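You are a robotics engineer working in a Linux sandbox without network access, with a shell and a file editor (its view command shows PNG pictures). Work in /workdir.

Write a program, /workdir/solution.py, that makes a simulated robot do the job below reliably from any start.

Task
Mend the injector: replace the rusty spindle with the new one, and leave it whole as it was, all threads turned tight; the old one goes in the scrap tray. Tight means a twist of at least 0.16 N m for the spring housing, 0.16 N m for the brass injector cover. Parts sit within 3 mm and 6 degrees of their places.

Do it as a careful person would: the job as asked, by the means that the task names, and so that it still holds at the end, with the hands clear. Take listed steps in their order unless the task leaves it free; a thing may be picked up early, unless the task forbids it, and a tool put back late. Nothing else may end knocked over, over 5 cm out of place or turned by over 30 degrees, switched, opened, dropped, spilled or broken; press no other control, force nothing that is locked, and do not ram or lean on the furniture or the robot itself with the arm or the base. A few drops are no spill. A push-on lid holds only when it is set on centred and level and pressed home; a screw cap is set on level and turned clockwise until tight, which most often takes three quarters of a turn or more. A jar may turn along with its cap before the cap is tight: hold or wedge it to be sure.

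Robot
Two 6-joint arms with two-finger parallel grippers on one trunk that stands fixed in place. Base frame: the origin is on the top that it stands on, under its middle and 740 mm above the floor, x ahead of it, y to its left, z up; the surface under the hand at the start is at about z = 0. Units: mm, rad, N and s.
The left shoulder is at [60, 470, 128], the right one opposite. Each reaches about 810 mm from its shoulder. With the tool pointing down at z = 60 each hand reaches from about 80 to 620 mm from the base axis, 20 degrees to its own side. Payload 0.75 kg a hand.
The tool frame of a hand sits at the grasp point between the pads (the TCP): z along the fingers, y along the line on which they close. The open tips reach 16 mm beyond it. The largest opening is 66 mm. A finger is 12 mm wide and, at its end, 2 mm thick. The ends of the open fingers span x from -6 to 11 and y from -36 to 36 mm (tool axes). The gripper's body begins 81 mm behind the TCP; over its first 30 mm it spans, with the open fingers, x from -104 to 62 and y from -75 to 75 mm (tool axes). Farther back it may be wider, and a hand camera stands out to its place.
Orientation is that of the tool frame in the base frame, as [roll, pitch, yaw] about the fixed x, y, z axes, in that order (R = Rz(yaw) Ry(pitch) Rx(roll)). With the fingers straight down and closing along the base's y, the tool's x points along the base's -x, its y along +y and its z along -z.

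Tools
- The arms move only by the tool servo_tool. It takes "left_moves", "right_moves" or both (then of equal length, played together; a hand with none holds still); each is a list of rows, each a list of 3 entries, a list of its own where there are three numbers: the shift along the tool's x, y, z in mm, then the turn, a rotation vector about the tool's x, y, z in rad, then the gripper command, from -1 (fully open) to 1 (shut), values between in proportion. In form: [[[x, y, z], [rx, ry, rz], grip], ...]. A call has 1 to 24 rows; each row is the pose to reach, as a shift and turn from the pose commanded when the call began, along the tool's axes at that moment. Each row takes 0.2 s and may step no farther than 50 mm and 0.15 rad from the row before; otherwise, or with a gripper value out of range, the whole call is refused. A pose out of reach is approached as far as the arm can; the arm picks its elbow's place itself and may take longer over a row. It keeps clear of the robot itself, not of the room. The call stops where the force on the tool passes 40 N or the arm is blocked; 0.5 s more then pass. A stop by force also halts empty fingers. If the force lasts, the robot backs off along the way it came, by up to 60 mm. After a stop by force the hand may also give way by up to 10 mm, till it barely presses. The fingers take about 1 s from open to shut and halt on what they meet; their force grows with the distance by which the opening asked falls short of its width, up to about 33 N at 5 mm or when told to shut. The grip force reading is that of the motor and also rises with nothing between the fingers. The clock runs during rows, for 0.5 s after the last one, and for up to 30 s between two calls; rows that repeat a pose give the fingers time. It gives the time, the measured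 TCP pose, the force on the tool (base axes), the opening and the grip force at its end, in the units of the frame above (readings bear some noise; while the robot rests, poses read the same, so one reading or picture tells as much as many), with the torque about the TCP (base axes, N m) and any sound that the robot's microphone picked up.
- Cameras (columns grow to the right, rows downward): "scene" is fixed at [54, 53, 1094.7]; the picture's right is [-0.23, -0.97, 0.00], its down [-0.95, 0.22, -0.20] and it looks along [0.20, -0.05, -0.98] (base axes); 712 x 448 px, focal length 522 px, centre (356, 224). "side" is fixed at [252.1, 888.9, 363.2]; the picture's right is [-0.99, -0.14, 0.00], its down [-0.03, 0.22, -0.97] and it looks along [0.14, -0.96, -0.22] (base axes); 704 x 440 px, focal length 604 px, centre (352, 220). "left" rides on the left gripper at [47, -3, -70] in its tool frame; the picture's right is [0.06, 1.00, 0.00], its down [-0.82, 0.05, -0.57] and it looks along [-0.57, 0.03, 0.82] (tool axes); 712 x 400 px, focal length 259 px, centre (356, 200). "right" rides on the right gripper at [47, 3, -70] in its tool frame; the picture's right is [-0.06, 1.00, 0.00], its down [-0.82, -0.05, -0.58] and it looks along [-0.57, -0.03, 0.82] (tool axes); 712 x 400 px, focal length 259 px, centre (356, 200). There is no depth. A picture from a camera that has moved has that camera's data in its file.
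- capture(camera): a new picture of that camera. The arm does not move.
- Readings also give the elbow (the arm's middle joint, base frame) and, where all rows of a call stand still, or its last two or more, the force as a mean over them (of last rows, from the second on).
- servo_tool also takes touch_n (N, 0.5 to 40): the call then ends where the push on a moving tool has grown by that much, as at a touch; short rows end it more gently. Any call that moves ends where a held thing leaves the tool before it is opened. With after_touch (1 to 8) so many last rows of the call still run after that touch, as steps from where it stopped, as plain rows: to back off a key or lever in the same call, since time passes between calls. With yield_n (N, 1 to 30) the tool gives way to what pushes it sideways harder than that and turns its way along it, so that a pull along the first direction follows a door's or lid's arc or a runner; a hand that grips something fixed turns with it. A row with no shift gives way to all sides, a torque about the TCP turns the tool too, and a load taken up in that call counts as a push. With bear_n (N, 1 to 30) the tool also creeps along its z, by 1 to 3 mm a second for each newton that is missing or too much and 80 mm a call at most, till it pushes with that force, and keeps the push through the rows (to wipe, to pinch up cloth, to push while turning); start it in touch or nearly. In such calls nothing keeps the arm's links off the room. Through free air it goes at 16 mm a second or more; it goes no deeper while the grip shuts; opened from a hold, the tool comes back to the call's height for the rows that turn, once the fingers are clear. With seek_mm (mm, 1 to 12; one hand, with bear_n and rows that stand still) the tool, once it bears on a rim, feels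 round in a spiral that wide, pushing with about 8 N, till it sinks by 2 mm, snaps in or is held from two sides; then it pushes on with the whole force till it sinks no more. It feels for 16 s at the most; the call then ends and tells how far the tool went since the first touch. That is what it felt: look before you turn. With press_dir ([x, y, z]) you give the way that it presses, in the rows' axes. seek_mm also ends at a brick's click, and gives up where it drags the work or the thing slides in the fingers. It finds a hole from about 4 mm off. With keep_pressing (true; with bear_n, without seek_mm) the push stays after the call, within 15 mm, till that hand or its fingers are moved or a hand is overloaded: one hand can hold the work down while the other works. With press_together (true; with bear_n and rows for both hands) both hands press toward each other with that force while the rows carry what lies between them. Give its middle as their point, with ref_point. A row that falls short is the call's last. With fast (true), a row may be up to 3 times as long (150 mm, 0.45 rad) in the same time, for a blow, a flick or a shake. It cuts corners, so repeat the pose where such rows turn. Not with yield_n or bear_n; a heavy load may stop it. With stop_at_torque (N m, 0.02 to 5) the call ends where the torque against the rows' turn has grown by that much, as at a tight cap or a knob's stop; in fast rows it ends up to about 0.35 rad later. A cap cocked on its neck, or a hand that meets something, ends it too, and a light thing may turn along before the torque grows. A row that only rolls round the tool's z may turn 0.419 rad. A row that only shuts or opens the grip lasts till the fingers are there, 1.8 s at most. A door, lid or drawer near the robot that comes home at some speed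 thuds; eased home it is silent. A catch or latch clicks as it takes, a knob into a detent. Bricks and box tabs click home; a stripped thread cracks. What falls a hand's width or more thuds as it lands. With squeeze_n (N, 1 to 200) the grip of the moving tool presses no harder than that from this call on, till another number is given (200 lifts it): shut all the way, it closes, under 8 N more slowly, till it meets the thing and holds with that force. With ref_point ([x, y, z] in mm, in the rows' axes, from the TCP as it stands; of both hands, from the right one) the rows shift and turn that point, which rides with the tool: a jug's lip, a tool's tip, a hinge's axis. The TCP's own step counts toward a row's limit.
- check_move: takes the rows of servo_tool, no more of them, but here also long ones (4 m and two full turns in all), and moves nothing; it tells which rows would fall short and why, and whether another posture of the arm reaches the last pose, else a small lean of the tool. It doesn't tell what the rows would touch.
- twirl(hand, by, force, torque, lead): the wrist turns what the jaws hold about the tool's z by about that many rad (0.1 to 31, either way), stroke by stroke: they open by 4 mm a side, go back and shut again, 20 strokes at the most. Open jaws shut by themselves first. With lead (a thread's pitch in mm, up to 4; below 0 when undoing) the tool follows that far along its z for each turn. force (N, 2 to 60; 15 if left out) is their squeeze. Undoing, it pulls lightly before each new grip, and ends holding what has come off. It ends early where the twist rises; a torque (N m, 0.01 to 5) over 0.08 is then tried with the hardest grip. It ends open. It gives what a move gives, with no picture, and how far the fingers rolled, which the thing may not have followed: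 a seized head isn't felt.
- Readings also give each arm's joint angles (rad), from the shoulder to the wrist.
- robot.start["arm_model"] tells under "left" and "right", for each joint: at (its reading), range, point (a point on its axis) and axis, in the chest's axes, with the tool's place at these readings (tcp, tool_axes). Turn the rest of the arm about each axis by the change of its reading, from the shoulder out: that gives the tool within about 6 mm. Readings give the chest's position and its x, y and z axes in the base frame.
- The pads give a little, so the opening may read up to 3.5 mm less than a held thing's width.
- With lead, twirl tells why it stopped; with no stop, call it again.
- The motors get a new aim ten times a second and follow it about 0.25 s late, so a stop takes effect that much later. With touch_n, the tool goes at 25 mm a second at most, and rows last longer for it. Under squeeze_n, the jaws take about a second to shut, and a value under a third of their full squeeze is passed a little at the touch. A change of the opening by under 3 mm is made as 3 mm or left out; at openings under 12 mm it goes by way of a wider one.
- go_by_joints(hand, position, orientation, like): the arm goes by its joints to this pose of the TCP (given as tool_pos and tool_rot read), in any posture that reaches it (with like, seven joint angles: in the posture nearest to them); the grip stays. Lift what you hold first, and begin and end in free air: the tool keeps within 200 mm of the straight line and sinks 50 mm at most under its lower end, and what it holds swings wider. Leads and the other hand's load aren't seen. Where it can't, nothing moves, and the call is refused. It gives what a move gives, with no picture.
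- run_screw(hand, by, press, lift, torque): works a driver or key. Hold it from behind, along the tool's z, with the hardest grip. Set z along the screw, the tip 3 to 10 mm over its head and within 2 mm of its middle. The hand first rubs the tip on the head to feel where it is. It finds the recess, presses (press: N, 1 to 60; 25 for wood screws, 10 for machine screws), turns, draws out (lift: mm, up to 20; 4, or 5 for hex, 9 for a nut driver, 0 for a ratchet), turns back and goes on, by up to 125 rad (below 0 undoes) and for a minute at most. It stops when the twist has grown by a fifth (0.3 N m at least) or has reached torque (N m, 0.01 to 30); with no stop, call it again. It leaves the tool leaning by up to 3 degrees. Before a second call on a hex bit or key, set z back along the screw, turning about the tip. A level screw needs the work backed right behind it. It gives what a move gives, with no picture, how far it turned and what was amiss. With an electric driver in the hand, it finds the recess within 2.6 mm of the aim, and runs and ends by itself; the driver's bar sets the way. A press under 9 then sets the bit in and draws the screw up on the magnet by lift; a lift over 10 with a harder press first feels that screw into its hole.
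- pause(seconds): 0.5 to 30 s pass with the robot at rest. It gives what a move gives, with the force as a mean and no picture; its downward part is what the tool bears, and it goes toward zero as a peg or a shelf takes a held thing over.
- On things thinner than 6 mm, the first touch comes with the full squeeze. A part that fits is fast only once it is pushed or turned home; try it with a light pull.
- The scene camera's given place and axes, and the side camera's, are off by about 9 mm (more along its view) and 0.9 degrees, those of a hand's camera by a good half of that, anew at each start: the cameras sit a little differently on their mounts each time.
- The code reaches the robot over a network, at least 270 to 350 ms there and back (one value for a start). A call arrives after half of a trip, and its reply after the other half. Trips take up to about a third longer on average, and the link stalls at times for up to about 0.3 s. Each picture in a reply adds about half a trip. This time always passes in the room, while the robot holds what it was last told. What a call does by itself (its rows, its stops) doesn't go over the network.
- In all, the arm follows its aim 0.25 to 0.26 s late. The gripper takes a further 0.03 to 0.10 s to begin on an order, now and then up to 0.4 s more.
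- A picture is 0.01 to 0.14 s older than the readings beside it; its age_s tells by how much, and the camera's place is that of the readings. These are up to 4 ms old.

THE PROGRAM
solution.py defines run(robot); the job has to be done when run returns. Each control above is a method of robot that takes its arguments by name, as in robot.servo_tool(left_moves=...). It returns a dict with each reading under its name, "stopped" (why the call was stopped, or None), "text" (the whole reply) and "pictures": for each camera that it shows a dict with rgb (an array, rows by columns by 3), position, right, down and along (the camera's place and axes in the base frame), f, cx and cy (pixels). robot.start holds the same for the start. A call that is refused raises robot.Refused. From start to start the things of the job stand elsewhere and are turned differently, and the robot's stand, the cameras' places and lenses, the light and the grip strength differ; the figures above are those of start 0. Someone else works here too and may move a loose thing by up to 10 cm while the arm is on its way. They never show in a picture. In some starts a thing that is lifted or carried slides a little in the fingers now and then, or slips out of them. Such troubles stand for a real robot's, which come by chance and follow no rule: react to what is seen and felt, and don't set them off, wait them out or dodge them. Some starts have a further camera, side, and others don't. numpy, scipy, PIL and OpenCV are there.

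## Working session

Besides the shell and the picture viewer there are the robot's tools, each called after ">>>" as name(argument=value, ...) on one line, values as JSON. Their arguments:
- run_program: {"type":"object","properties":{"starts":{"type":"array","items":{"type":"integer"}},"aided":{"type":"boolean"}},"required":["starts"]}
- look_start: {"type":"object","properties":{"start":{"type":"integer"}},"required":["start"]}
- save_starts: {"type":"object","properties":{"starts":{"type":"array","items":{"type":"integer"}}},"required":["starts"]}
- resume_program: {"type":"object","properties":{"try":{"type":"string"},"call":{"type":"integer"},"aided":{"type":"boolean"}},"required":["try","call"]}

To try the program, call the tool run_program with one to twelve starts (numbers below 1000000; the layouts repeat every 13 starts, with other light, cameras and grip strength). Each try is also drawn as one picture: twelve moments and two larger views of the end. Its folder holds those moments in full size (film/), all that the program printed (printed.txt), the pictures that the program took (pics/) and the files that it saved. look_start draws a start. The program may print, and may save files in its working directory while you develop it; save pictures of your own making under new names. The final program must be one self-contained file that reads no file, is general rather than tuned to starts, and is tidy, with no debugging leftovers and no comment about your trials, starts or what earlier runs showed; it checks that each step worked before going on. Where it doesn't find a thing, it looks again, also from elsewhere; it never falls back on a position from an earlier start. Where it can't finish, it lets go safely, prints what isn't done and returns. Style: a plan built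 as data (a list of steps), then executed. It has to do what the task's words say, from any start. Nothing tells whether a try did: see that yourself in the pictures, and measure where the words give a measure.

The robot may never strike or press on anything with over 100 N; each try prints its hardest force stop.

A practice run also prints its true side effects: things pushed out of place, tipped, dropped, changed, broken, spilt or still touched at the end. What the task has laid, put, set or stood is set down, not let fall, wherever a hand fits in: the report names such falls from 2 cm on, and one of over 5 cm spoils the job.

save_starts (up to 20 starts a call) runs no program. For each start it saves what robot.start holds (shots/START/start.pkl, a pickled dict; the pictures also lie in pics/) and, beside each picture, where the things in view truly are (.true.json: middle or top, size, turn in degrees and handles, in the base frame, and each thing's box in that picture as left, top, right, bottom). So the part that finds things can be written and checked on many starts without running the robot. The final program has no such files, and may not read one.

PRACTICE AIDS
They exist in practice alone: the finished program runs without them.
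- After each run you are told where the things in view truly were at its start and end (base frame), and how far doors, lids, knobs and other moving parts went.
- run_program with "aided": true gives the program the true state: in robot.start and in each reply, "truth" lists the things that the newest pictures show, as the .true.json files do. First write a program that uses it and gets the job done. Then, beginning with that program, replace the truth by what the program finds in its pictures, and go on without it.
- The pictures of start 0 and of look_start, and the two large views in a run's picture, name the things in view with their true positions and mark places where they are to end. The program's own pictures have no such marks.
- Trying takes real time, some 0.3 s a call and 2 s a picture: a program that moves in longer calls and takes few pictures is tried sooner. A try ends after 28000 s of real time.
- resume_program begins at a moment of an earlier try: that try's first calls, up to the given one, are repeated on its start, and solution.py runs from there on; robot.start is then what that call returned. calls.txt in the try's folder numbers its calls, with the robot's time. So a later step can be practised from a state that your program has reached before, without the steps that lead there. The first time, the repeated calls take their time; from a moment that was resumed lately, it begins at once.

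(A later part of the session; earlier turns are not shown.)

```bash
cd /workdir; ls; ls src dev; wc -l src/*; cat dev/build.sh
```

```text
dev
m0.png
m1.png
m2.png
pics
runs
shots
solution.py
src
src_v0
src_v1
src_v2
src_v3
start0
t1.py
t2.py
dev:
O9_0.pkl
O9_12.pkl
O9_13.pkl
O9_6.pkl
V3.pkl
V9_0.pkl
V9_12.pkl
V9_13.pkl
V9_6.pkl
an1.py
an2.py
ba0.py
ba1.py
build.sh
drop.py
e1.py
e2.py
e3.py
e4.py
e5.py
e_tmp.py
ed.py
fitk.py
fitk2.py
k0.py
kin.py
lib0.py
log.py
mont.py
ov.py
ov2.py
probe2.pkl
shapes0.py
show.py
slips.py
sol.py
sum.sh
t0.py
t1.py
t10.py
t11.py
t12.py
t13.py
t14.py
t15.py
t16.py
t17.py
t2.py
t20.py
t21.py
t22.py
t23.py
t24.py
t25.py
t3.py
t4.py
t5.py
t6.py
t7.py
t8.py
t9.py
x1.py
x2.py
x3.py
x4.py
x5.py
xh.py

src:
05_dbg.txt
10_base.py
20_view.py
25_fit.py
30_arm.py
40_things.py
50_find.py
60_space.py
70_bench.py
80_job.py
    5 src/05_dbg.txt
  141 src/10_base.py
  159 src/20_view.py
  120 src/25_fit.py
  240 src/30_arm.py
  151 src/40_things.py
  142 src/50_find.py
  154 src/60_space.py
  473 src/70_bench.py
  305 src/80_job.py
 1890 total
#!/bin/bash
# usage: build.sh [dev files]
cd /workdir/src
{ cat 10_base.py 05_dbg.txt; for f in [2-9]*.py; do cat $f; done; } > /workdir/dev/sol.py
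{ cat /workdir/dev/sol.py; for f in "$@"; do cat /workdir/dev/$f; done; } > /workdir/solution.py
python3 -c "import ast;ast.parse(open('/workdir/solution.py').read())"
```

```bash
cd /workdir; cat src/70_bench.py
```

```text
# ---------------------------------------------------------------- seeing and handling

# Joint angles from which the hand camera sees the bench, and those of an idle arm.
FAN = [(-0.25, -0.3, 1.55, 0, 1.9, 0), (-0.7, -0.6, 1.75, 0, 2.0, 0), (-1.28, -0.35, 1.6, 0, 2.1, 0),
       (-1.3, -0.1, 1.35, 0, 1.9, -0.9), (-1.25, 0.25, 0.9, 0.3, 1.85, -1.3), (-1.3, 0.35, 0.7, 0, 2.1, 0),
       (-0.95, 0.3, 0.8, 0, 2.0, 0.8), (-0.8, 0.1, 1.1, -0.15, 1.6, 1.9), (-0.45, -0.1, 1.35, 0.3, 1.65, 1.6),
       (-0.8, -0.2, 1.45, 0, 2.1, 0), (-0.65, -0.3, 1.3, -0.4, 2.1, -0.3)]
IDLE = (0, -0.45, 1.5, 0, 2.0, 0)
FAN_HEIGHT = 320.0


class Bench:
    """What is known of the things on the bench, and the moves that find, take and place them.

    arms[0] is the arm that works on the injector; arm is the one in use.  part is what that one holds, grip
    tells how, first_hold is how it was taken, and bias is the error in depth that the camera makes on it."""

    def __init__(self, robot):
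        self.arms = [Arm(robot, side) for side in ("left", "right")]
        self.poses = {}
        self.last_seen = {}
        self.survey_views = []
        self.bare = self.aim = None
        self.part = self.grip = self.first_hold = self.bias = None

    def solids(self, *without):
        return Solids(ROBOT_PIECES + [pose.outer(piece) for thing, pose in self.poses.items()
                                      if thing not in without for piece in thing.pieces])

    def seat(self, part, height=None):
        """The part's pose on the injector's axis: where it comes to rest by itself, or at a height."""
        rest = part.seat + THREAD_LENGTH * part.threaded
        return standing(*self.poses[STAND].p[:2], rest if height is None else height)

    def on_injector(self, thing):
        foot = self.poses[thing].p
        return length(foot[:2] - self.poses[STAND].p[:2]) < 8 and foot[2] > 50

    # -- moving

    def space(self):
        load = self.grip.hold.outer(self.part.skin()) if self.part else ()
        return Space(self.arm, self.solids(self.part), max(self.arm.width, self.arm.opening), load)

    def rise(self):
        for _ in range(3):
            goal = self.space().above(self.arm.tool)
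            if goal.p[2] < self.arm.tool.p[2] + 1:
                break
            self.arm.glide(goal.moved(EZ * (6 if self.part else 2)), 8)

    def travel(self, goal):
        self.rise()
        path = self.space().route(goal)
        if path is None:
            raise Trouble(f"there is no clear way for the {self.arm.side} arm")
        self.arm.follow(path, 20 if self.part else 32)

    def open_wide(self):
        if not self.part and self.arm.opening < FULL_OPENING:
            self.rise()
            self.arm.grip(FULL_OPENING)

    def go_home(self):
        self.open_wide()
        self.travel(self.arm.posture(IDLE))

    def use(self, arm):
        """Put an arm to work and the other one out of its way."""
        if arm is not self.arm:
            self.go_home()
            self.arm = arm
        if arm.wood is None:
            arm.glide(arm.tool.moved(EZ * max(FAN_HEIGHT - arm.tool.p[2], 1)), 25)
            views = self.survey_views + self.fan()
            if not calibrate(arm, views):
                raise Trouble(f"the {arm.side} camera cannot make out the bench")
            self.survey_views = views

    # -- looking

    def fan(self):
        self.open_wide()
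        views = []
        for q in FAN:
            self.travel(self.arm.posture(q))
            views.append(self.arm.look())
        return views

    def look_around(self, target, height, count, lean_cost=500):
        self.open_wide()
        tools = self.space().viewpoints(target, height, count, lean_cost)
        views = []
        for tool in tools[::-1] if self.arm.q[5] > 0 else tools:
            self.rise()
            if self.space().route(tool) is not None:
                self.travel(tool)
                views.append(self.arm.look())
        return views

    def refit(self, thing, views, slack):
        """Correct a thing's pose by the views, if they show it about there."""
        fit = fit_resting(thing, self.poses[thing], views, self.solids(thing), slack)
        trace("refit", thing.name, fit.pose.p, fit.pose.p - self.poses[thing].p, fit.support, fit.extent)
        if fit.support > SEEN:
            self.poses[thing] = fit.pose
        return fit.support > SEEN

    def lose(self, thing):
        self.last_seen[thing] = thing.middle(self.poses.pop(thing))

    def search(self, thing, views, centre, radius, ruled_out=(), least=LIKELY):
        """Look for a thing within about a radius of a centre; tells how well the views show it, or 0."""
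        if not views:
            return 0.0
        solids = self.solids(thing)
        guesses = tinted_poses(thing, thing.rests, views, solids, centre, radius)
        if thing in self.poses:
            guesses.append(self.poses[thing])
        if thing in self.last_seen and isinstance(thing, Part):
            guesses.append(self.seat(thing))
            for holder in filter(self.poses.get, LEDGES):
                places = self.poses[holder].outer(LEDGES[holder])
                guesses += edged_poses(thing, views, self.solids(thing, holder), places)
        guesses = [pose for pose in guesses if any(arm.faces(thing.middle(pose)) for arm in self.arms)
                   and all(length(thing.middle(pose) - place) > 15 for place in ruled_out)]
        merit, pose = best_of(thing, guesses, views, solids)
        if merit < least:
            return 0.0
        if isinstance(thing, Part) and thing.threaded:
            here, there = (knurl_shown(thing, way, views, solids) for way in (pose, thing.flipped(pose)))
            trace("knurl", here, there)
            pose = thing.flipped(pose) if there > max(0.05, 2 * here) else pose
        self.poses[thing] = pose
        return merit

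    def look_closely(self, thing, count=3, lean_cost=500):
        pose = self.poses[thing]
        top = pose.outer(np.vstack(thing.pieces)).max(0)[2]
        return self.look_around(np.r_[thing.middle(pose)[:2], top], max(top + 22, TRAVEL_FLOOR + 20), count, lean_cost)

    def sweeps(self, centre):
        """New views from ever farther round a centre, each lot with the radius that it covers."""
        yield self.look_around(centre, 170, 4, 100), 170
        yield [view for yaw in YAWS[::4] for view in self.look_around(centre + 150 * heading(yaw), 170, 2, 200)], 380
        for arm in [self.arm] if self.part else self.arms:
            self.use(arm)
            yield self.fan(), 650

    def find(self, thing):
        """Unless its place is known, look for a thing from where it was last seen, and check it from close by."""
        if thing in self.poses:
            return
        centre = np.r_[self.last_seen.get(thing, self.poses[STAND].p)[:2], 0]
        views, ruled_out, most, best = [], [], SEEN, None
        for more, radius in self.sweeps(centre):
            self.notice(more)
            views += more
            unchecked = []
            for _ in range(3):
                if not self.search(thing, views, centre, radius, ruled_out + unchecked):
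                    break
                place = thing.middle(self.poses[thing])
                close = self.look_closely(thing, 4, 150)
                merit = self.search(thing, close, place, 70)
                if merit > SURE:
                    return
                pose = self.poses.pop(thing)
                if merit > most:
                    most, best = merit, pose
                (ruled_out if close else unchecked).append(place)
        if not best:
            raise Trouble(f"the {thing.name} is nowhere to be seen")
        self.poses[thing] = best

    def notice(self, views):
        """Follow the loose things that the views show to have been moved."""
        for thing, pose in list(self.poses.items()):
            if views and thing not in (STAND, self.part) and not self.on_injector(thing):
                fit = fit_resting(thing, pose, views, self.solids(thing), 2, rounds=3)
                trace("notice", thing.name, fit.support, fit.extent)
                if fit.extent > 100 and fit.support < SEEN - 0.1:
                    self.search(thing, views, thing.middle(pose), 140 + thing.height, least=CERTAIN)

    def inspect(self, thing):
        """Make sure from close by that a thing is where it is thought to be; gives the views."""
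        views = self.look_closely(thing)
        if not views or not self.refit(thing, views, 3):
            self.lose(thing)
            raise Trouble(f"the {thing.name} is not where it was")
        self.notice(views)
        return views

    # -- holding

    def hold(self, part, grip):
        self.part, self.grip, self.first_hold, self.bias = part, grip, grip.hold, np.zeros(3)

    def drop_if_gone(self):
        """Forget the held part if it has left the fingers."""
        if self.part and self.arm.width < 0.5 * self.grip.width:
            self.poses[self.part] = self.arm.tool @ self.grip.hold
            self.lose(self.part)
            self.part = None

    def check_grip(self):
        part = self.part
        self.drop_if_gone()
        if not self.part:
            raise Trouble(f"the {part.name} has left the fingers")

    def hold_seen(self):
        """The part's pose in the tool frame as a new picture shows it, or None.  It may have pivoted or slid down."""
        view, solids, hold = self.arm.look(), self.solids(self.part), self.grip.hold
        pad = view.tool @ Pose(self.grip.pad, np.eye(3))

        def fitted(start, pivot=0.0, slide=0.0, freedom=(2, 0.7, 2, 0.02, 0.06, 0)):
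            guess = pad @ Pose(np.zeros(3), about_y(pivot)) @ start.moved(self.bias - self.grip.pad)
            return fit_outline(self.part.shape, guess.moved(-slide * EZ), [view], solids, Pose(pad.p, guess.R), freedom)

        def best(fits, default, support, evidence):
            better = [fit for fit in fits if fit.support > support and fit.evidence > default.evidence + evidence]
            return max(better, key=lambda fit: fit.evidence, default=default)

        kept, slides = fitted(hold), np.arange(4, self.part.height / 2.2, 5)
        near = [fitted(hold, -0.12), fitted(hold, 0.12), fitted(self.first_hold),
                fitted(hold, freedom=(4, 0.7, 7, 0.02, 0.2, 0))] + [fitted(hold, 0, slide) for slide in slides[:3]]
        fit = best(near, kept, kept.support + 0.04, 0.025)
        if fit.support < CERTAIN or fit.evidence < LIKELY:
            far = np.vstack([grid(spread(1.8, 0.2), [0]), grid(spread(0.2, 0.2), slides)])
            wide = [fitted(hold, pivot, slide, (3, 0.7, 3, 0.02, 0.08, 0)) for pivot, slide in far]
            trace("swung", fit.support, fit.evidence, max((round(f.evidence, 2), round(f.support, 2), k) for k, f in enumerate(wide)))
            fit = best(wide, fit, CERTAIN, 0.1)
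        trace("measure", self.part.name, (view.tool.inverse() @ fit.pose).p - self.bias, np.degrees(turn_of((view.tool.inverse() @ fit.pose).R @ self.grip.hold.R.T)), [round(f.support, 2) for f in [fit, kept] + near], fit.extent)
        return view.tool.inverse() @ fit.pose if fit.support > SEEN - 0.1 else None

    def measure(self):
        """See how the part sits in the fingers now."""
        self.check_grip()
        seen = self.hold_seen()
        if seen:
            self.grip = replace(self.grip, hold=seen.moved(-self.bias))
        self.poses[self.part] = self.arm.tool @ self.grip.hold

    def tool_for(self, pose):
        """The tool pose that puts the held part at a pose."""
        return pose @ self.grip.hold.inverse()

    # -- taking

    def picking(self, part, arm, solids):
        """The station where a loose part rests."""
        pose = self.poses[part]
        alike = [pose, part.flipped(pose)] if part.plain_ring and is_lying(pose) else [pose]
        return Station(arm, solids, [spin for way in alike for spin in spins(way, ROLLS)])

    def reach_round(self, part, tool, grip):
        """Bring the open fingers down round a part, following it in the picture."""
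        arm, self.aim = self.arm, tool
        self.travel(self.space().above(tool))
        arm.grip(grip.opening)
        top = self.poses[part].outer(part.skin()).max(0)[2]
        for rise in (top + 6 - tool.outer(arm.TIP)[2], 0):
            arm.glide(tool.moved(EZ * rise), 8)
            pad = self.poses[part].inner(tool.outer(grip.pad))
            if not self.refit(part, [arm.look()], 1.5):
                self.lose(part)
                raise Trouble(f"the {part.name} is no longer there")
            tool = tool.moved(self.poses[part].outer(pad) - tool.outer(grip.pad))
            arm.settle(tool.moved(EZ * rise), grip.pad, across=1.0)

    def close_on(self, part, grip):
        self.arm.grip(0)
        trace("closed", part.name, self.arm.width)
        if abs(self.arm.width + 1 - grip.width) > 3.5:
            raise Trouble(f"the fingers did not close properly on the {part.name}")

    def take(self, part, goals):
        """Take a loose part up with a grip that suits one of the goal poses."""
        self.inspect(part)
        arm, solids = self.arm, self.solids(part)
        start = self.picking(part, arm, solids)
        grip = best_grip(part.grips, start, Station(arm, solids, goals, FELT))[1]
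        if not grip:
            raise Trouble(f"there is no way to take the {part.name}")
        trace("  way", arm.side, grip.handicap, start.cost(grip), arm.joints(start.pose(grip) @ grip.hold.inverse()))
        self.reach_round(part, start.pose(grip) @ grip.hold.inverse(), grip)
        known = arm.tool.inner(part.middle(self.poses[part]))
        self.close_on(part, grip)
        self.hold(part, grip)
        seen = self.hold_seen()
        if seen:
            sight = unit(known - arm.mount.p)
            self.bias = sight * np.clip(sight @ (part.middle(seen) - known), -3, 3)
            self.grip = replace(grip, hold=seen.moved(-self.bias))
            trace("bias", part.name, self.bias, part.middle(seen) - known)
        self.rise()
        self.measure()

    # -- placing

    def placing(self, goals):
        return Station(self.arm, self.solids(self.part), goals, FELT)

    def carry(self, goals):
        """Carry the part to above the goal pose that suits the hand best, and tell which one that is."""
        station = self.placing(goals)
        if station.cost(self.grip) == np.inf:
            raise Trouble(f"the hand has no room to place the {self.part.name}")
        goal = station.pose(self.grip)
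        self.aim = self.tool_for(goal)
        self.travel(self.space().above(self.aim))
        self.measure()
        return goal

    def let_go(self):
        self.poses[self.part] = self.arm.tool @ self.grip.hold
        self.part = None
        self.arm.relax()
        self.arm.grip(self.grip.opening)

    def set_down(self, goals, holder=None):
        """Set the part down gently in one of the goal poses, which may be in a holder."""
        arm, part = self.arm, self.part
        goal = self.carry(goals)
        if holder and not self.refit(holder, [arm.look()], 2):
            self.lose(holder)
            raise Trouble(f"the {holder.name} is no longer there")
        arm.glide(self.tool_for(goal.moved(18 * EZ)), 10)
        arm.settle(self.tool_for(goal.moved(10 * EZ)), self.grip.hold.p, across=2.0, along=2.0)
        arm.lower(self.tool_for(goal), 2.5)
        self.check_grip()
        trace("down", part.name, arm.tool.outer(self.grip.hold.p) - goal.p)
        self.let_go()
        place = np.r_[part.middle(self.poses[part])[:2], 0]
        self.poses[part] = max((rest.moved(place) for rest in part.rests), key=lambda rest: rest.axis @ goal.axis)
        self.rise()

    def free_spots(self, part, arm):
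        """Bare places within an arm's reach, the handiest first."""
        points, room = self.bare
        gaps = self.solids(part).distance(points + 20 * EZ)
        x, y, _ = arm.base().inner(points).T
        reach = np.hypot(x, y)
        usable = (gaps > 28) & (reach < REACH) & (np.abs(np.arctan2(y, x)) < JOINT_HIGH[0] - 0.04)
        merit = (1.5 * np.minimum(gaps, 80) + 0.5 * np.minimum(room, 70) - 0.5 * length(points - self.poses[STAND].p)
                 + 0.7 * np.minimum(reach, 300) - 0.5 * np.maximum(reach, 480))
        if NEW_SPINDLE in self.poses and part is not NEW_SPINDLE:
            merit += 0.7 * np.minimum(length(points - self.poses[NEW_SPINDLE].p), 220)
        spots = []
        for point in points[usable][np.argsort(-merit[usable])]:
            if all(length(point - spot) > 22 for spot in spots):
                spots.append(point)
        return spots

    def resting_places(self, part, rests, arm, cost_of, count=8):
        """Sets of like poses in which a part can rest on the handiest free places, the cheapest first."""
        solids, skin, options = self.solids(part), part.skin(), []
        for spot in self.free_spots(part, arm):
            choices = [spins(rest.moved(spot)) for rest in rests if solids.distance(rest.outer(skin) + spot).min() > 15]
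            costs = [cost_of(poses) for poses in choices]
            if min(costs, default=np.inf) < np.inf:
                options.append((min(costs) + 2.4 * len(options) / count, choices[np.argmin(costs)]))
            if len(options) == count:
                break
        return [poses for _, poses in sorted(options, key=lambda option: option[0])]

    def leaves_room(self, part, pose):
        """Whether the new spindle can still be taken to its seat while a part rests at a pose."""
        if part is NEW_SPINDLE or NEW_SPINDLE not in self.poses or self.on_injector(NEW_SPINDLE):
            return True
        mounted = [other for other in INJECTOR_PARTS if other in self.poses and self.on_injector(other)]
        solids = Solids(self.solids(NEW_SPINDLE, part, *mounted).pieces + [pose.outer(piece) for piece in part.pieces])
        start = Station(self.arms[0], solids, spins(self.poses[NEW_SPINDLE]))
        end = Station(self.arms[0], solids, spins(self.seat(NEW_SPINDLE)), FELT)
        return best_grip(NEW_SPINDLE.grips, start, end)[1] is not None

    def parking(self, part, grip):
        """Poses on a free place in which the hand can leave a part; standing, if it can."""
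        solids = self.solids(part)

        def cost_of(poses):
            return Station(self.arm, solids, poses, FELT).cost(grip)

        ways = [part.rests[:1]] * part.stands_firm + [part.rests[1::2], part.leanings]
        for rests, arm in itertools.product(ways, (self.arms[0], self.arm)):
            places = self.resting_places(part, rests, arm, cost_of)
            if places:
                return next((poses for poses in places if self.leaves_room(part, poses[0])), places[0])
        raise Trouble(f"there is no free place for the {part.name}")

    def park(self, goals=None):
        """Leave the held part in one of the goal poses, or else on a free place, and see where it stays."""
        part = self.part
        self.set_down(goals or self.parking(part, self.grip))
        if not self.refit(part, [self.arm.look()], 3):
            self.inspect(part)

    def shift(self, part, onward):
        """Leave a loose part on another place, if either arm can do so; onward gives the later cost of a place."""
        solids = self.solids(part)
        for arm in self.arms:
            start = self.picking(part, arm, solids)
            grips = sorted(part.grips, key=lambda grip: grip.handicap + start.cost(grip))[:20]

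            def both_moves(poses):
                cost = best_grip(grips, start, Station(arm, solids, poses, FELT))[0]
                return cost + EASY * is_toppled(part, poses[0]) + onward(poses) if cost < np.inf else cost

            rests = part.rests[:part.stands_firm] + part.rests[1::2]
            places = self.resting_places(part, rests, self.arms[0], both_moves, 20)
            if places:
                trace("relay", part.name, arm.side, places[0][0].p, places[0][0].axis, both_moves(places[0]))
                self.use(arm)
                self.take(part, places[0])
                self.park(places[0])
                return True
        return False

    def make_room(self, part):
        """Move a loose part that keeps both hands from another one; tells whether that was done."""
        middle = part.middle(self.poses[part])
        for other, pose in list(self.poses.items()):
            loose = isinstance(other, Part) and other not in (part, RUSTY_SPINDLE) and not self.on_injector(other)
            if loose and length(other.middle(pose) - middle) < 150:
                starts = [self.picking(part, arm, self.solids(part, other)) for arm in self.arms]
                if (any(start.cost(grip) < np.inf for grip in part.grips for start in starts)
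                        and self.shift(other, lambda poses: max(40 - length(poses[0].p - middle) / 4, 0))):
                    return True
        return False

    def bring_near(self, part, goals, receiver, gone=()):
        """See to it that an arm can take a part to one of the goal poses, once the things named as gone are so.

        Where that is hard, the part is first set down elsewhere; one that has toppled is stood up."""
        if self.part:
            self.park()
        self.find(part)
        for _ in range(3):
            solids = self.solids(part, *gone)
            end = Station(receiver, solids, goals, FELT)
            direct = best_grip(part.grips, end, self.picking(part, receiver, solids))[0]
            direct += EASY * is_toppled(part, self.poses[part])

            def onward(poses):
                limit = min(direct - 5 - EASY * is_toppled(part, poses[0]), 1.2 * EASY)
                return best_grip(part.grips, end, Station(receiver, solids, poses), limit)[0]

            if direct < EASY:
                return
            if self.shift(part, onward):
                if not is_toppled(part, self.poses[part]):
                    return
            elif direct < np.inf:
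                return
            elif not self.make_room(part):
                self.lose(part)
                raise Trouble(f"the {part.name} is out of reach")

    def fetch(self, part, goals, arms):
        """Have a part in the hand of one of the arms, held so that it can go to one of the goal poses."""
        if self.part and self.arm in arms and self.placing(goals).cost(self.grip) < np.inf:
            return
        for arm in arms:
            end = Station(arm, self.solids(part), goals, FELT)
            if any(end.cost(grip) < np.inf for grip in part.grips):
                self.bring_near(part, goals, arm)
                self.use(arm)
                return self.take(part, goals)
        raise Trouble(f"no hand can bring the {part.name} to its place")
```

```bash
cd /workdir; cat src/10_base.py src/05_dbg.txt src/20_view.py src/25_fit.py
```

```text
"""Replace the rusty spindle of the injector with the new one.

The arm first calibrates itself and its hand camera on the grain of the bench.  Every part is then
found, measured in the hand and checked in its place by fitting its outline to hand pictures.
Units are mm, rad, N and s; the bench top is z = 0.
"""
import itertools
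from dataclasses import dataclass, replace
from functools import cached_property, lru_cache

import cv2
import numpy as np
from scipy.optimize import least_squares
from scipy.spatial import ConvexHull
from scipy.spatial.transform import Rotation


class Trouble(Exception):
    """A step did not work out; the message tells why."""


# ---------------------------------------------------------------- geometry

EX, EY, EZ = np.eye(3)
DOWN = np.diag([-1.0, 1.0, -1.0])


def turn(vector):
    return Rotation.from_rotvec(vector).as_matrix()


def turn_of(matrix):
    return Rotation.from_matrix(matrix).as_rotvec()


def about_z(angle):
    c, s = np.cos(angle), np.sin(angle)
    return np.array([[c, -s, 0], [s, c, 0], [0, 0, 1.0]])


def about_y(angle):
    c, s = np.cos(angle), np.sin(angle)
    return np.array([[c, 0, s], [0, 1.0, 0], [-s, 0, c]])


def length(v):
    return np.linalg.norm(v, axis=-1)


def unit(v):
    v = np.asarray(v, float)
    return v / np.maximum(length(v), 1e-9)[..., None]


def heading(angle):
    return np.array([np.cos(angle), np.sin(angle), 0.0])


def angle_between(a, b):
    return float(np.arctan2(length(np.cross(a, b)), a @ b))


def swing(a, b):
    """The shortest turn that takes the direction a to the direction b."""
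    pivot = np.cross(a, b)
    if length(pivot) < 1e-9:
        pivot = np.cross(a, EX if abs(a[0]) < 0.9 else EY)
    return turn(unit(pivot) * angle_between(a, b))


def grid(*axes):
    return np.stack(np.meshgrid(*axes, indexing="ij"), -1).reshape(-1, len(axes)).astype(float)


def spread(half, step):
    count = int(round(half / step))
    return np.arange(-count, count + 1) * step


@dataclass
class Pose:
    """A frame: its origin p and its axes, the columns of R."""
    p: np.ndarray
    R: np.ndarray

    @property
    def axis(self):
        return self.R[:, 2]

    def __matmul__(self, other):
        return Pose(self.p + self.R @ other.p, self.R @ other.R)

    def inverse(self):
        return Pose(-self.R.T @ self.p, self.R.T)

    def outer(self, points):
        return np.asarray(points, float) @ self.R.T + self.p

    def inner(self, points):
        return (np.asarray(points, float) - self.p) @ self.R

    def moved(self, shift):
        return Pose(self.p + shift, self.R)


def standing(x, y, z=0.0, yaw=0.0):
    return Pose(np.array([x, y, z], float), about_z(yaw))



def ring(radius, z, x=0.0, y=0.0, count=12):
    return np.array([[x, y, z] + radius * heading(2 * np.pi * k / count) for k in range(count)])


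def drum(radius, low, high, x=0.0, y=0.0):
    return np.vstack([ring(radius, low, x, y), ring(radius, high, x, y)])


class Solids:
    """Convex pieces, each given by its corners."""

    def __init__(self, pieces):
        self.pieces = pieces
        faces = [np.unique(ConvexHull(corners).equations.round(4), axis=0) for corners in pieces]
        self.starts = np.cumsum([0] + [len(f) for f in faces[:-1]])
        self.faces = np.vstack(faces)

    def beyond(self, points):
        return points @ self.faces[:, :3].T + self.faces[:, 3]

    def distance(self, points):
        return np.maximum.reduceat(self.beyond(points), self.starts, -1).min(-1)

    def hide(self, points, eye):
        """Which of the points they hide from the eye."""
        near, far = self.beyond(points) + 1, self.beyond(eye) + 1
        crossing = near / np.where(np.abs(near - far) < 1e-6, 1e-6, near - far)
        enter = np.maximum.reduceat(np.where(far < near + 1e-6, crossing, 0), self.starts, -1)
        leave = np.minimum.reduceat(np.where(far < near + 1e-6, 1, crossing), self.starts, -1)
        return (np.maximum(enter, 0) < np.minimum(leave, 1)).any(-1)

import pickle as _pickle, time as _time
np.set_printoptions(suppress=True, precision=2, linewidth=200)
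_T0=_time.time()
def trace(*a):
    print(*[('%.2f'%x if isinstance(x,float) else x) for x in a], flush=True)
# ---------------------------------------------------------------- pictures

# Convex pieces of a finger as (x, y outward from its pad, z) in the tool frame.
FINGER_PIECES = (
    [(x, y, z) for xs, ys, z in (((-3, 9), (0, 2.5), 16.5), ((-33, 21), (0, 15), -42)) for x in xs for y in ys],
    [(x, y, z) for xs, ys, z in (((-20, 22), (0, 18), -38), ((-33, 29), (0, 30), -47), ((-25, 25), (0, 70), -64))
     for x in xs for y in ys])
# Edges are sought in brightness and in two colour contrasts.
EDGE_COLOURS = np.array([[0.4, 0.4, 0.2], [1.5, -1.5, 0], [0.6, 0.6, -1.2]])


def sample(image, pixels, outside=0.0):
    """The image's values at the given pixel positions (last axis: column, row)."""
    flat = np.asarray(pixels, np.float32).reshape(-1, 2)
    padded = np.zeros(((len(flat) // 1000 + 1) * 1000, 2), np.float32)
    padded[:len(flat)] = np.clip(flat, -1e4, 1e4)
    values = cv2.remap(image, padded.reshape(-1, 1000, 2), None, cv2.INTER_LINEAR,
                       borderMode=cv2.BORDER_CONSTANT, borderValue=outside)
    return values.reshape((-1,) + image.shape[2:])[:len(flat)].reshape(pixels.shape[:-1] + image.shape[2:])


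class View:
    """A picture with the pose of its camera."""

    def __init__(self, picture, camera):
        self.rgb = np.ascontiguousarray(picture["rgb"], np.uint8)
        self.camera = camera
        self.f = float(picture["f"])
        self.centre = np.array([picture["cx"], picture["cy"]], float) - 0.5
        self.clear = np.zeros(self.rgb.shape[:2], np.uint8)
        self.clear[2:-2, 2:-2] = 1
        self.arm = self.q = self.tool = None

    def project(self, points):
        local = self.camera.inner(points)
        return local[..., :2] / np.maximum(local[..., 2:], 3.0) * self.f + self.centre

    def rays(self, pixels):
        flat = (np.asarray(pixels, float) - self.centre) / self.f
        return np.concatenate([flat, np.ones(flat.shape[:-1] + (1,))], -1)

    def hide_fingers(self, width):
        for piece, side in itertools.product(FINGER_PIECES, (1, -1)):
            corners = (np.array(piece) + [0, width / 2 + 0.2, 0]) * [1, side, 1]
            pixels = np.round(self.project(self.tool.outer(corners))).astype(np.int32)
            cv2.fillConvexPoly(self.clear, cv2.convexHull(pixels), 0)

    def plan_view(self, image, corner, size, scale, height=0.0):
        """The image laid out on a level plane; column u, row v shows the point corner + scale * (u, v)."""
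        lens = np.array([[self.f, 0, self.centre[0]], [0, self.f, self.centre[1]], [0, 0, 1]])
        plane = np.c_[EX * scale, EY * scale, np.r_[corner, height] - self.camera.p]
        homography = lens @ self.camera.R.T @ plane
        flat = cv2.warpPerspective(image, homography, size, flags=cv2.INTER_LINEAR | cv2.WARP_INVERSE_MAP)
        u, v = np.arange(size[0]), np.arange(size[1])[:, None]
        flat[homography[2, 0] * u + homography[2, 1] * v + homography[2, 2] <= 1] = 0
        return flat

    def uncovered(self, solids, height):
        """Where the picture shows neither the fingers nor what the solids have above a height."""
        free = self.clear.copy()
        for corners in solids.pieces:
            upper = np.maximum(corners, [-np.inf, -np.inf, height])
            if corners[:, 2].max() > height and self.camera.inner(upper)[:, 2].min() > 5:
                cv2.fillConvexPoly(free, cv2.convexHull(np.round(self.project(upper)).astype(np.int32)), 0)
        return free

    def tinted(self, tint, colours):
        """From 0 to 1: how far each colour differs from the bench's wood in the way of the tint."""
        redness, blueness, low, high = tint
        red, green, blue = np.moveaxis(np.log((colours + np.float32(8)) / np.float32(self.arm.wood + 8)), -1, 0)
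        amount = (redness * (red - green) + blueness * (blue - green) - low) / (high - low)
        return np.clip(amount, 0, 1) * np.clip(3 * green + 4.5, 0, 1)

    @lru_cache(maxsize=22)
    def gradients(self, blur):
        """Products gx gx, gx gy, gy gy of the colour gradients, which tell how strong an edge is in any direction."""
        logs = cv2.GaussianBlur(cv2.log(self.rgb + np.float32(25)), (0, 0), blur)
        channels = cv2.transform(logs, EDGE_COLOURS * np.hypot(blur, 1.2) / 8)
        gx, gy = cv2.Sobel(channels, -1, 1, 0), cv2.Sobel(channels, -1, 0, 1)
        return cv2.merge([cv2.transform(product, np.ones((1, 3))) for product in (gx * gx, gx * gy, gy * gy)])

    def edge_strength(self, pixels, normals, blur):
        """From 0 to 1: how clearly the picture has an edge with the given normal at each position."""
        xx, xy, yy = np.moveaxis(sample(self.gradients(blur), pixels), -1, 0)
        across = xx * normals[..., 0] ** 2 + 2 * xy * normals[..., 0] * normals[..., 1] + yy * normals[..., 1] ** 2
        strength = np.sqrt(np.maximum(across - 3 * (xx + yy - across), 0))
        return strength / (strength + 0.1)

    @cached_property
    def grain(self):
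        """Distinct spots of the bench's grain: their rough places, their pixels and their descriptors."""
        scale = np.clip(self.camera.p[2] / 300, 0.7, 1.2)
        corner = self.camera.p[:2] + self.camera.axis[:2] * min(self.camera.p[2], 300) * 0.7 - 330 * scale
        grey = cv2.cvtColor(self.plan_view(self.rgb, corner, (660, 660), scale), cv2.COLOR_RGB2GRAY)
        usable = cv2.erode(self.plan_view(self.clear, corner, (660, 660), scale), np.ones((11, 11), np.uint8))
        grey = cv2.convertScaleAbs(grey, alpha=130 / max(np.median(grey[usable > 0]), 20) if usable.any() else 1)
        points, descriptors = cv2.SIFT_create(1500, contrastThreshold=0.015).detectAndCompute(grey, usable)
        places = np.array([point.pt for point in points]).reshape(-1, 2) * scale + corner
        return places, self.project(np.c_[places, np.zeros(len(places))]), descriptors


# ---------------------------------------------------------------- calibration

def shared_grain(first, second):
    """Pixels in two views that show the same spots of the bench top."""
    (places_a, pixels_a, marks_a), (places_b, pixels_b, marks_b) = first.grain, second.grain
    none = np.zeros((0, 2)), np.zeros((0, 2))
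    if min(len(places_a), len(places_b)) < 20:
        return none
    pairs = np.array([(best.queryIdx, best.trainIdx)
                      for best, runner_up in cv2.BFMatcher().knnMatch(marks_a, marks_b, k=2)
                      if best.distance < 0.75 * runner_up.distance], int).reshape(-1, 2)
    pairs = pairs[length(places_a[pairs[:, 0]] - places_b[pairs[:, 1]]) < 70]
    if len(pairs) < 15:
        return none
    a, b = pixels_a[pairs[:, 0]], pixels_b[pairs[:, 1]]
    agreeing = cv2.findHomography(a, b, cv2.RANSAC, 1.5)[1]
    if agreeing is None or agreeing.sum() < 15:
        return none
    return a[agreeing.ravel() > 0], b[agreeing.ravel() > 0]


def calibrate(arm, views):
    """Find the arm's errors that make the views agree on the bench top.  Other arms' views stay as they are."""
    View.gradients.cache_clear()
    matches = [(i, j, *shared_grain(views[i], views[j])) for i, j in itertools.combinations(range(len(views)), 2)
               if arm in (views[i].arm, views[j].arm)]
    matches = [(i, j, a[::len(a) // 80 + 1], b[::len(a) // 80 + 1]) for i, j, a, b in matches if len(a)]
    if len(matches) < 10:
        return False
    first, second = (np.concatenate([np.full(len(match[2]), match[k]) for match in matches]) for k in (0, 1))
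    rays = np.concatenate([views[i].rays(a) for i, _, a, _ in matches])
    seen = np.concatenate([views[j].rays(b)[:, :2] for _, j, _, b in matches])

    def misfit(scaled):
        cameras = [arm.camera_at(view.q, scaled * arm.ERROR_SIZES) if view.arm is arm else view.camera
                   for view in views]
        p, R = np.array([camera.p for camera in cameras]), np.array([camera.R for camera in cameras])
        out = np.einsum("nab,nb->na", R[first], rays)
        spots = p[first] - out * (p[first, 2] / out[:, 2])[:, None]
        local = np.einsum("nab,na->nb", R[second], spots - p[second])
        return np.r_[((local[:, :2] / local[:, 2:] - seen) * views[0].f / 2).ravel(), scaled]

    scaled = arm.errors / arm.ERROR_SIZES
    for tolerance in (3.0, 0.3):
        scaled = least_squares(misfit, scaled, loss="soft_l1", f_scale=tolerance, max_nfev=40).x
    typical = 2 * np.median(length(misfit(scaled)[:-len(scaled)].reshape(-1, 2)))
    trace("calibrate", len(matches), len(rays), typical, scaled * arm.ERROR_SIZES * np.where(arm.ERROR_SIZES < 1, 1e3, 1))
    if typical > 1.2:
        return False
    arm.errors = scaled * arm.ERROR_SIZES
    arm.wood = np.median(np.vstack([sample(cv2.blur(views[j].rgb, (15, 15)), b)
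                                    for _, j, _, b in matches if views[j].arm is arm]), 0)
    for view in views:
        if view.arm is arm:
            view.camera, view.tool = arm.camera_at(view.q), arm.tool_at(view.q)
    return True



# ---------------------------------------------------------------- outlines

class Shape:
    """What a thing looks like in its own frame: round drums (low z, high z, radius), circles and straight edges."""

    def __init__(self, step, drums=(), circles=(), edges=()):
        self.step = step
        self.drums = np.array(drums, float).reshape(-1, 3)
        points, tangents = [np.zeros((0, 3))], [np.zeros((0, 3))]
        for x, y, z, radius in circles:
            out = ring(1, 0, count=max(int(2 * np.pi * radius / step), 10))
            points.append([x, y, z] + radius * out)
            tangents.append(np.cross(EZ, out))
        for a, b in np.array(edges, float).reshape(-1, 2, 3):
            points.append(np.linspace(a, b, int(length(b - a) / step) + 2))
            tangents.append(np.tile(unit(b - a), (len(points[-1]), 1)))
        self.points, self.tangents = np.vstack(points), np.vstack(tangents)

    def hides(self, points, eye):
        """Which of the points (own frame) it hides from the eye."""
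        low, high, radius = self.drums.T[:, :, None]
        ray = eye - points
        rise = np.where(np.abs(ray[:, 2]) < 1e-6, 1e-6, ray[:, 2])
        ends = np.array([(low + 0.3 - points[:, 2]) / rise, (high - 0.3 - points[:, 2]) / rise])
        first, last = np.maximum(ends.min(0), 0), np.minimum(ends.max(0), 1)
        x, y = points[:, 0], points[:, 1]
        nearest = np.clip(-(x * ray[:, 0] + y * ray[:, 1]) / (length(ray[:, :2]) ** 2 + 1e-9), first, last)
        return ((first < last) & (np.hypot(x + nearest * ray[:, 0], y + nearest * ray[:, 1]) < radius - 0.3)).any(0)

    def outline(self, eye):
        """Points and tangents of the edges that an eye (own frame) sees."""
        points, tangents = [self.points], [self.tangents]
        distance, bearing = length(eye[:2]), np.arctan2(eye[1], eye[0])
        for (low, high, radius), side in itertools.product(self.drums, (1, -1)):
            if distance > radius + 5 and high - low > 3:
                heights = np.linspace(low + 1, high - 1, int((high - low) / self.step) + 1)
                points.append(radius * heading(bearing + side * np.arccos(radius / distance)) + heights[:, None] * EZ)
                tangents.append(np.tile(EZ, (len(heights), 1)))
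        points, tangents = np.vstack(points), np.vstack(tangents)
        seen = ~self.hides(points, eye)
        return points[seen], tangents[seen]


def traced(shape, pose, view, solids):
    """The outline's points that a view shows, with their pixels and the normals there."""
    points, tangents = shape.outline(pose.inner(view.camera.p))
    places = pose.outer(points)
    pixels = view.project(places)
    along = view.project(pose.outer(points + 0.5 * tangents)) - pixels
    seen = (sample(view.clear, pixels) > 0) & (view.camera.inner(places)[:, 2] > 20)
    seen[seen] = ~solids.hide(places[seen], view.camera.p)
    return points[seen], pixels[seen], unit(along[seen])[:, ::-1] * [1, -1]


@dataclass
class Fit:
    pose: Pose
    support: float
    extent: int

    @property
    def evidence(self):
        return self.support * self.extent / (self.extent + 40)


def fit_outline(shape, pose, views, solids, frame, freedom, rounds=7):
    """Move a shape from a first guess to where its outline lies on the views' edges.

    freedom is the expected error of the guess, as shifts along and turns about the axes of frame."""
    free = np.flatnonzero(freedom)
    sizes = np.array(freedom, float)[free]
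    local = frame.inverse() @ pose

    def posed(scaled):
        change = np.zeros(6)
        change[free] = scaled * sizes
        return frame @ Pose(change[:3], turn(change[3:])) @ local

    def measure(scaled, offsets, blur):
        """For each outline point, how the freedoms move it along its normal, and the edges along that normal."""
        now, nudged = posed(scaled), [posed(scaled + 0.01 * e) for e in np.eye(len(free))]
        slopes, strengths = [], []
        for view in views:
            points, pixels, normals = traced(shape, now, view, solids)
            slopes.append(np.array([((view.project(other.outer(points)) - pixels) * normals).sum(1) / 0.01
                                    for other in nudged]).T)
            across = pixels[:, None] + offsets[:, None] * normals[:, None]
            strengths.append(view.edge_strength(across, normals[:, None], blur))
        return np.vstack(slopes), np.vstack(strengths)

    scaled = np.zeros(len(free))
    slopes = measure(scaled, np.zeros(1), 0.8)[0]
    if len(slopes) < 12:
        return Fit(pose, 0.0, len(slopes))
    sway = np.sqrt((slopes ** 2).mean(0))
    gap = 1.0
    while np.prod(2 * np.round(2.2 * sway / gap) + 1) > 6000:
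        gap *= 1.2
    trials = grid(*[spread(2.2, gap / max(s, 1e-6)) for s in sway])
    reach = np.ceil(min(np.abs(slopes).sum(1).max() * 2.5, 90)) + 1
    slopes, strengths = measure(scaled, spread(reach, 1), 0.8 if gap < 2 else 2.0)
    keep = np.arange(0, len(slopes), len(slopes) // 500 + 1)
    columns = np.clip(np.round(trials @ slopes[keep].T) + reach, 0, 2 * reach).astype(int)
    scaled = trials[np.argmax(strengths[keep, columns].mean(1) - 0.004 * (trials ** 2).sum(1))]
    offsets = spread(5, 0.5)
    for slack in np.maximum(np.geomspace(2.0, 0.5, rounds), 0.7):
        slopes, strengths = measure(scaled, offsets, 0.8)
        if len(slopes) < 12:
            return Fit(pose, 0.0, len(slopes))
        before, middle, after = strengths[:, :-2], strengths[:, 1:-1], strengths[:, 2:]
        peaks = middle * (middle > before) * (middle >= after)
        places = offsets[1:-1] + 0.25 * (after - before) / np.maximum(2 * middle - before - after, 1e-6) * (peaks > 0)
        weights = peaks ** 2 * np.exp(-0.5 * (places / slack) ** 2)
        weights /= weights.sum(1, keepdims=True) + 0.04
        trust = min(1.0, 150 / len(slopes))
        normal = trust * (slopes.T * weights.sum(1)) @ slopes + np.eye(len(free))
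        scaled = scaled + np.linalg.solve(normal, trust * slopes.T @ (weights * places).sum(1) - scaled)
    return Fit(posed(scaled), float(weights.sum(1).mean()), len(slopes))
```

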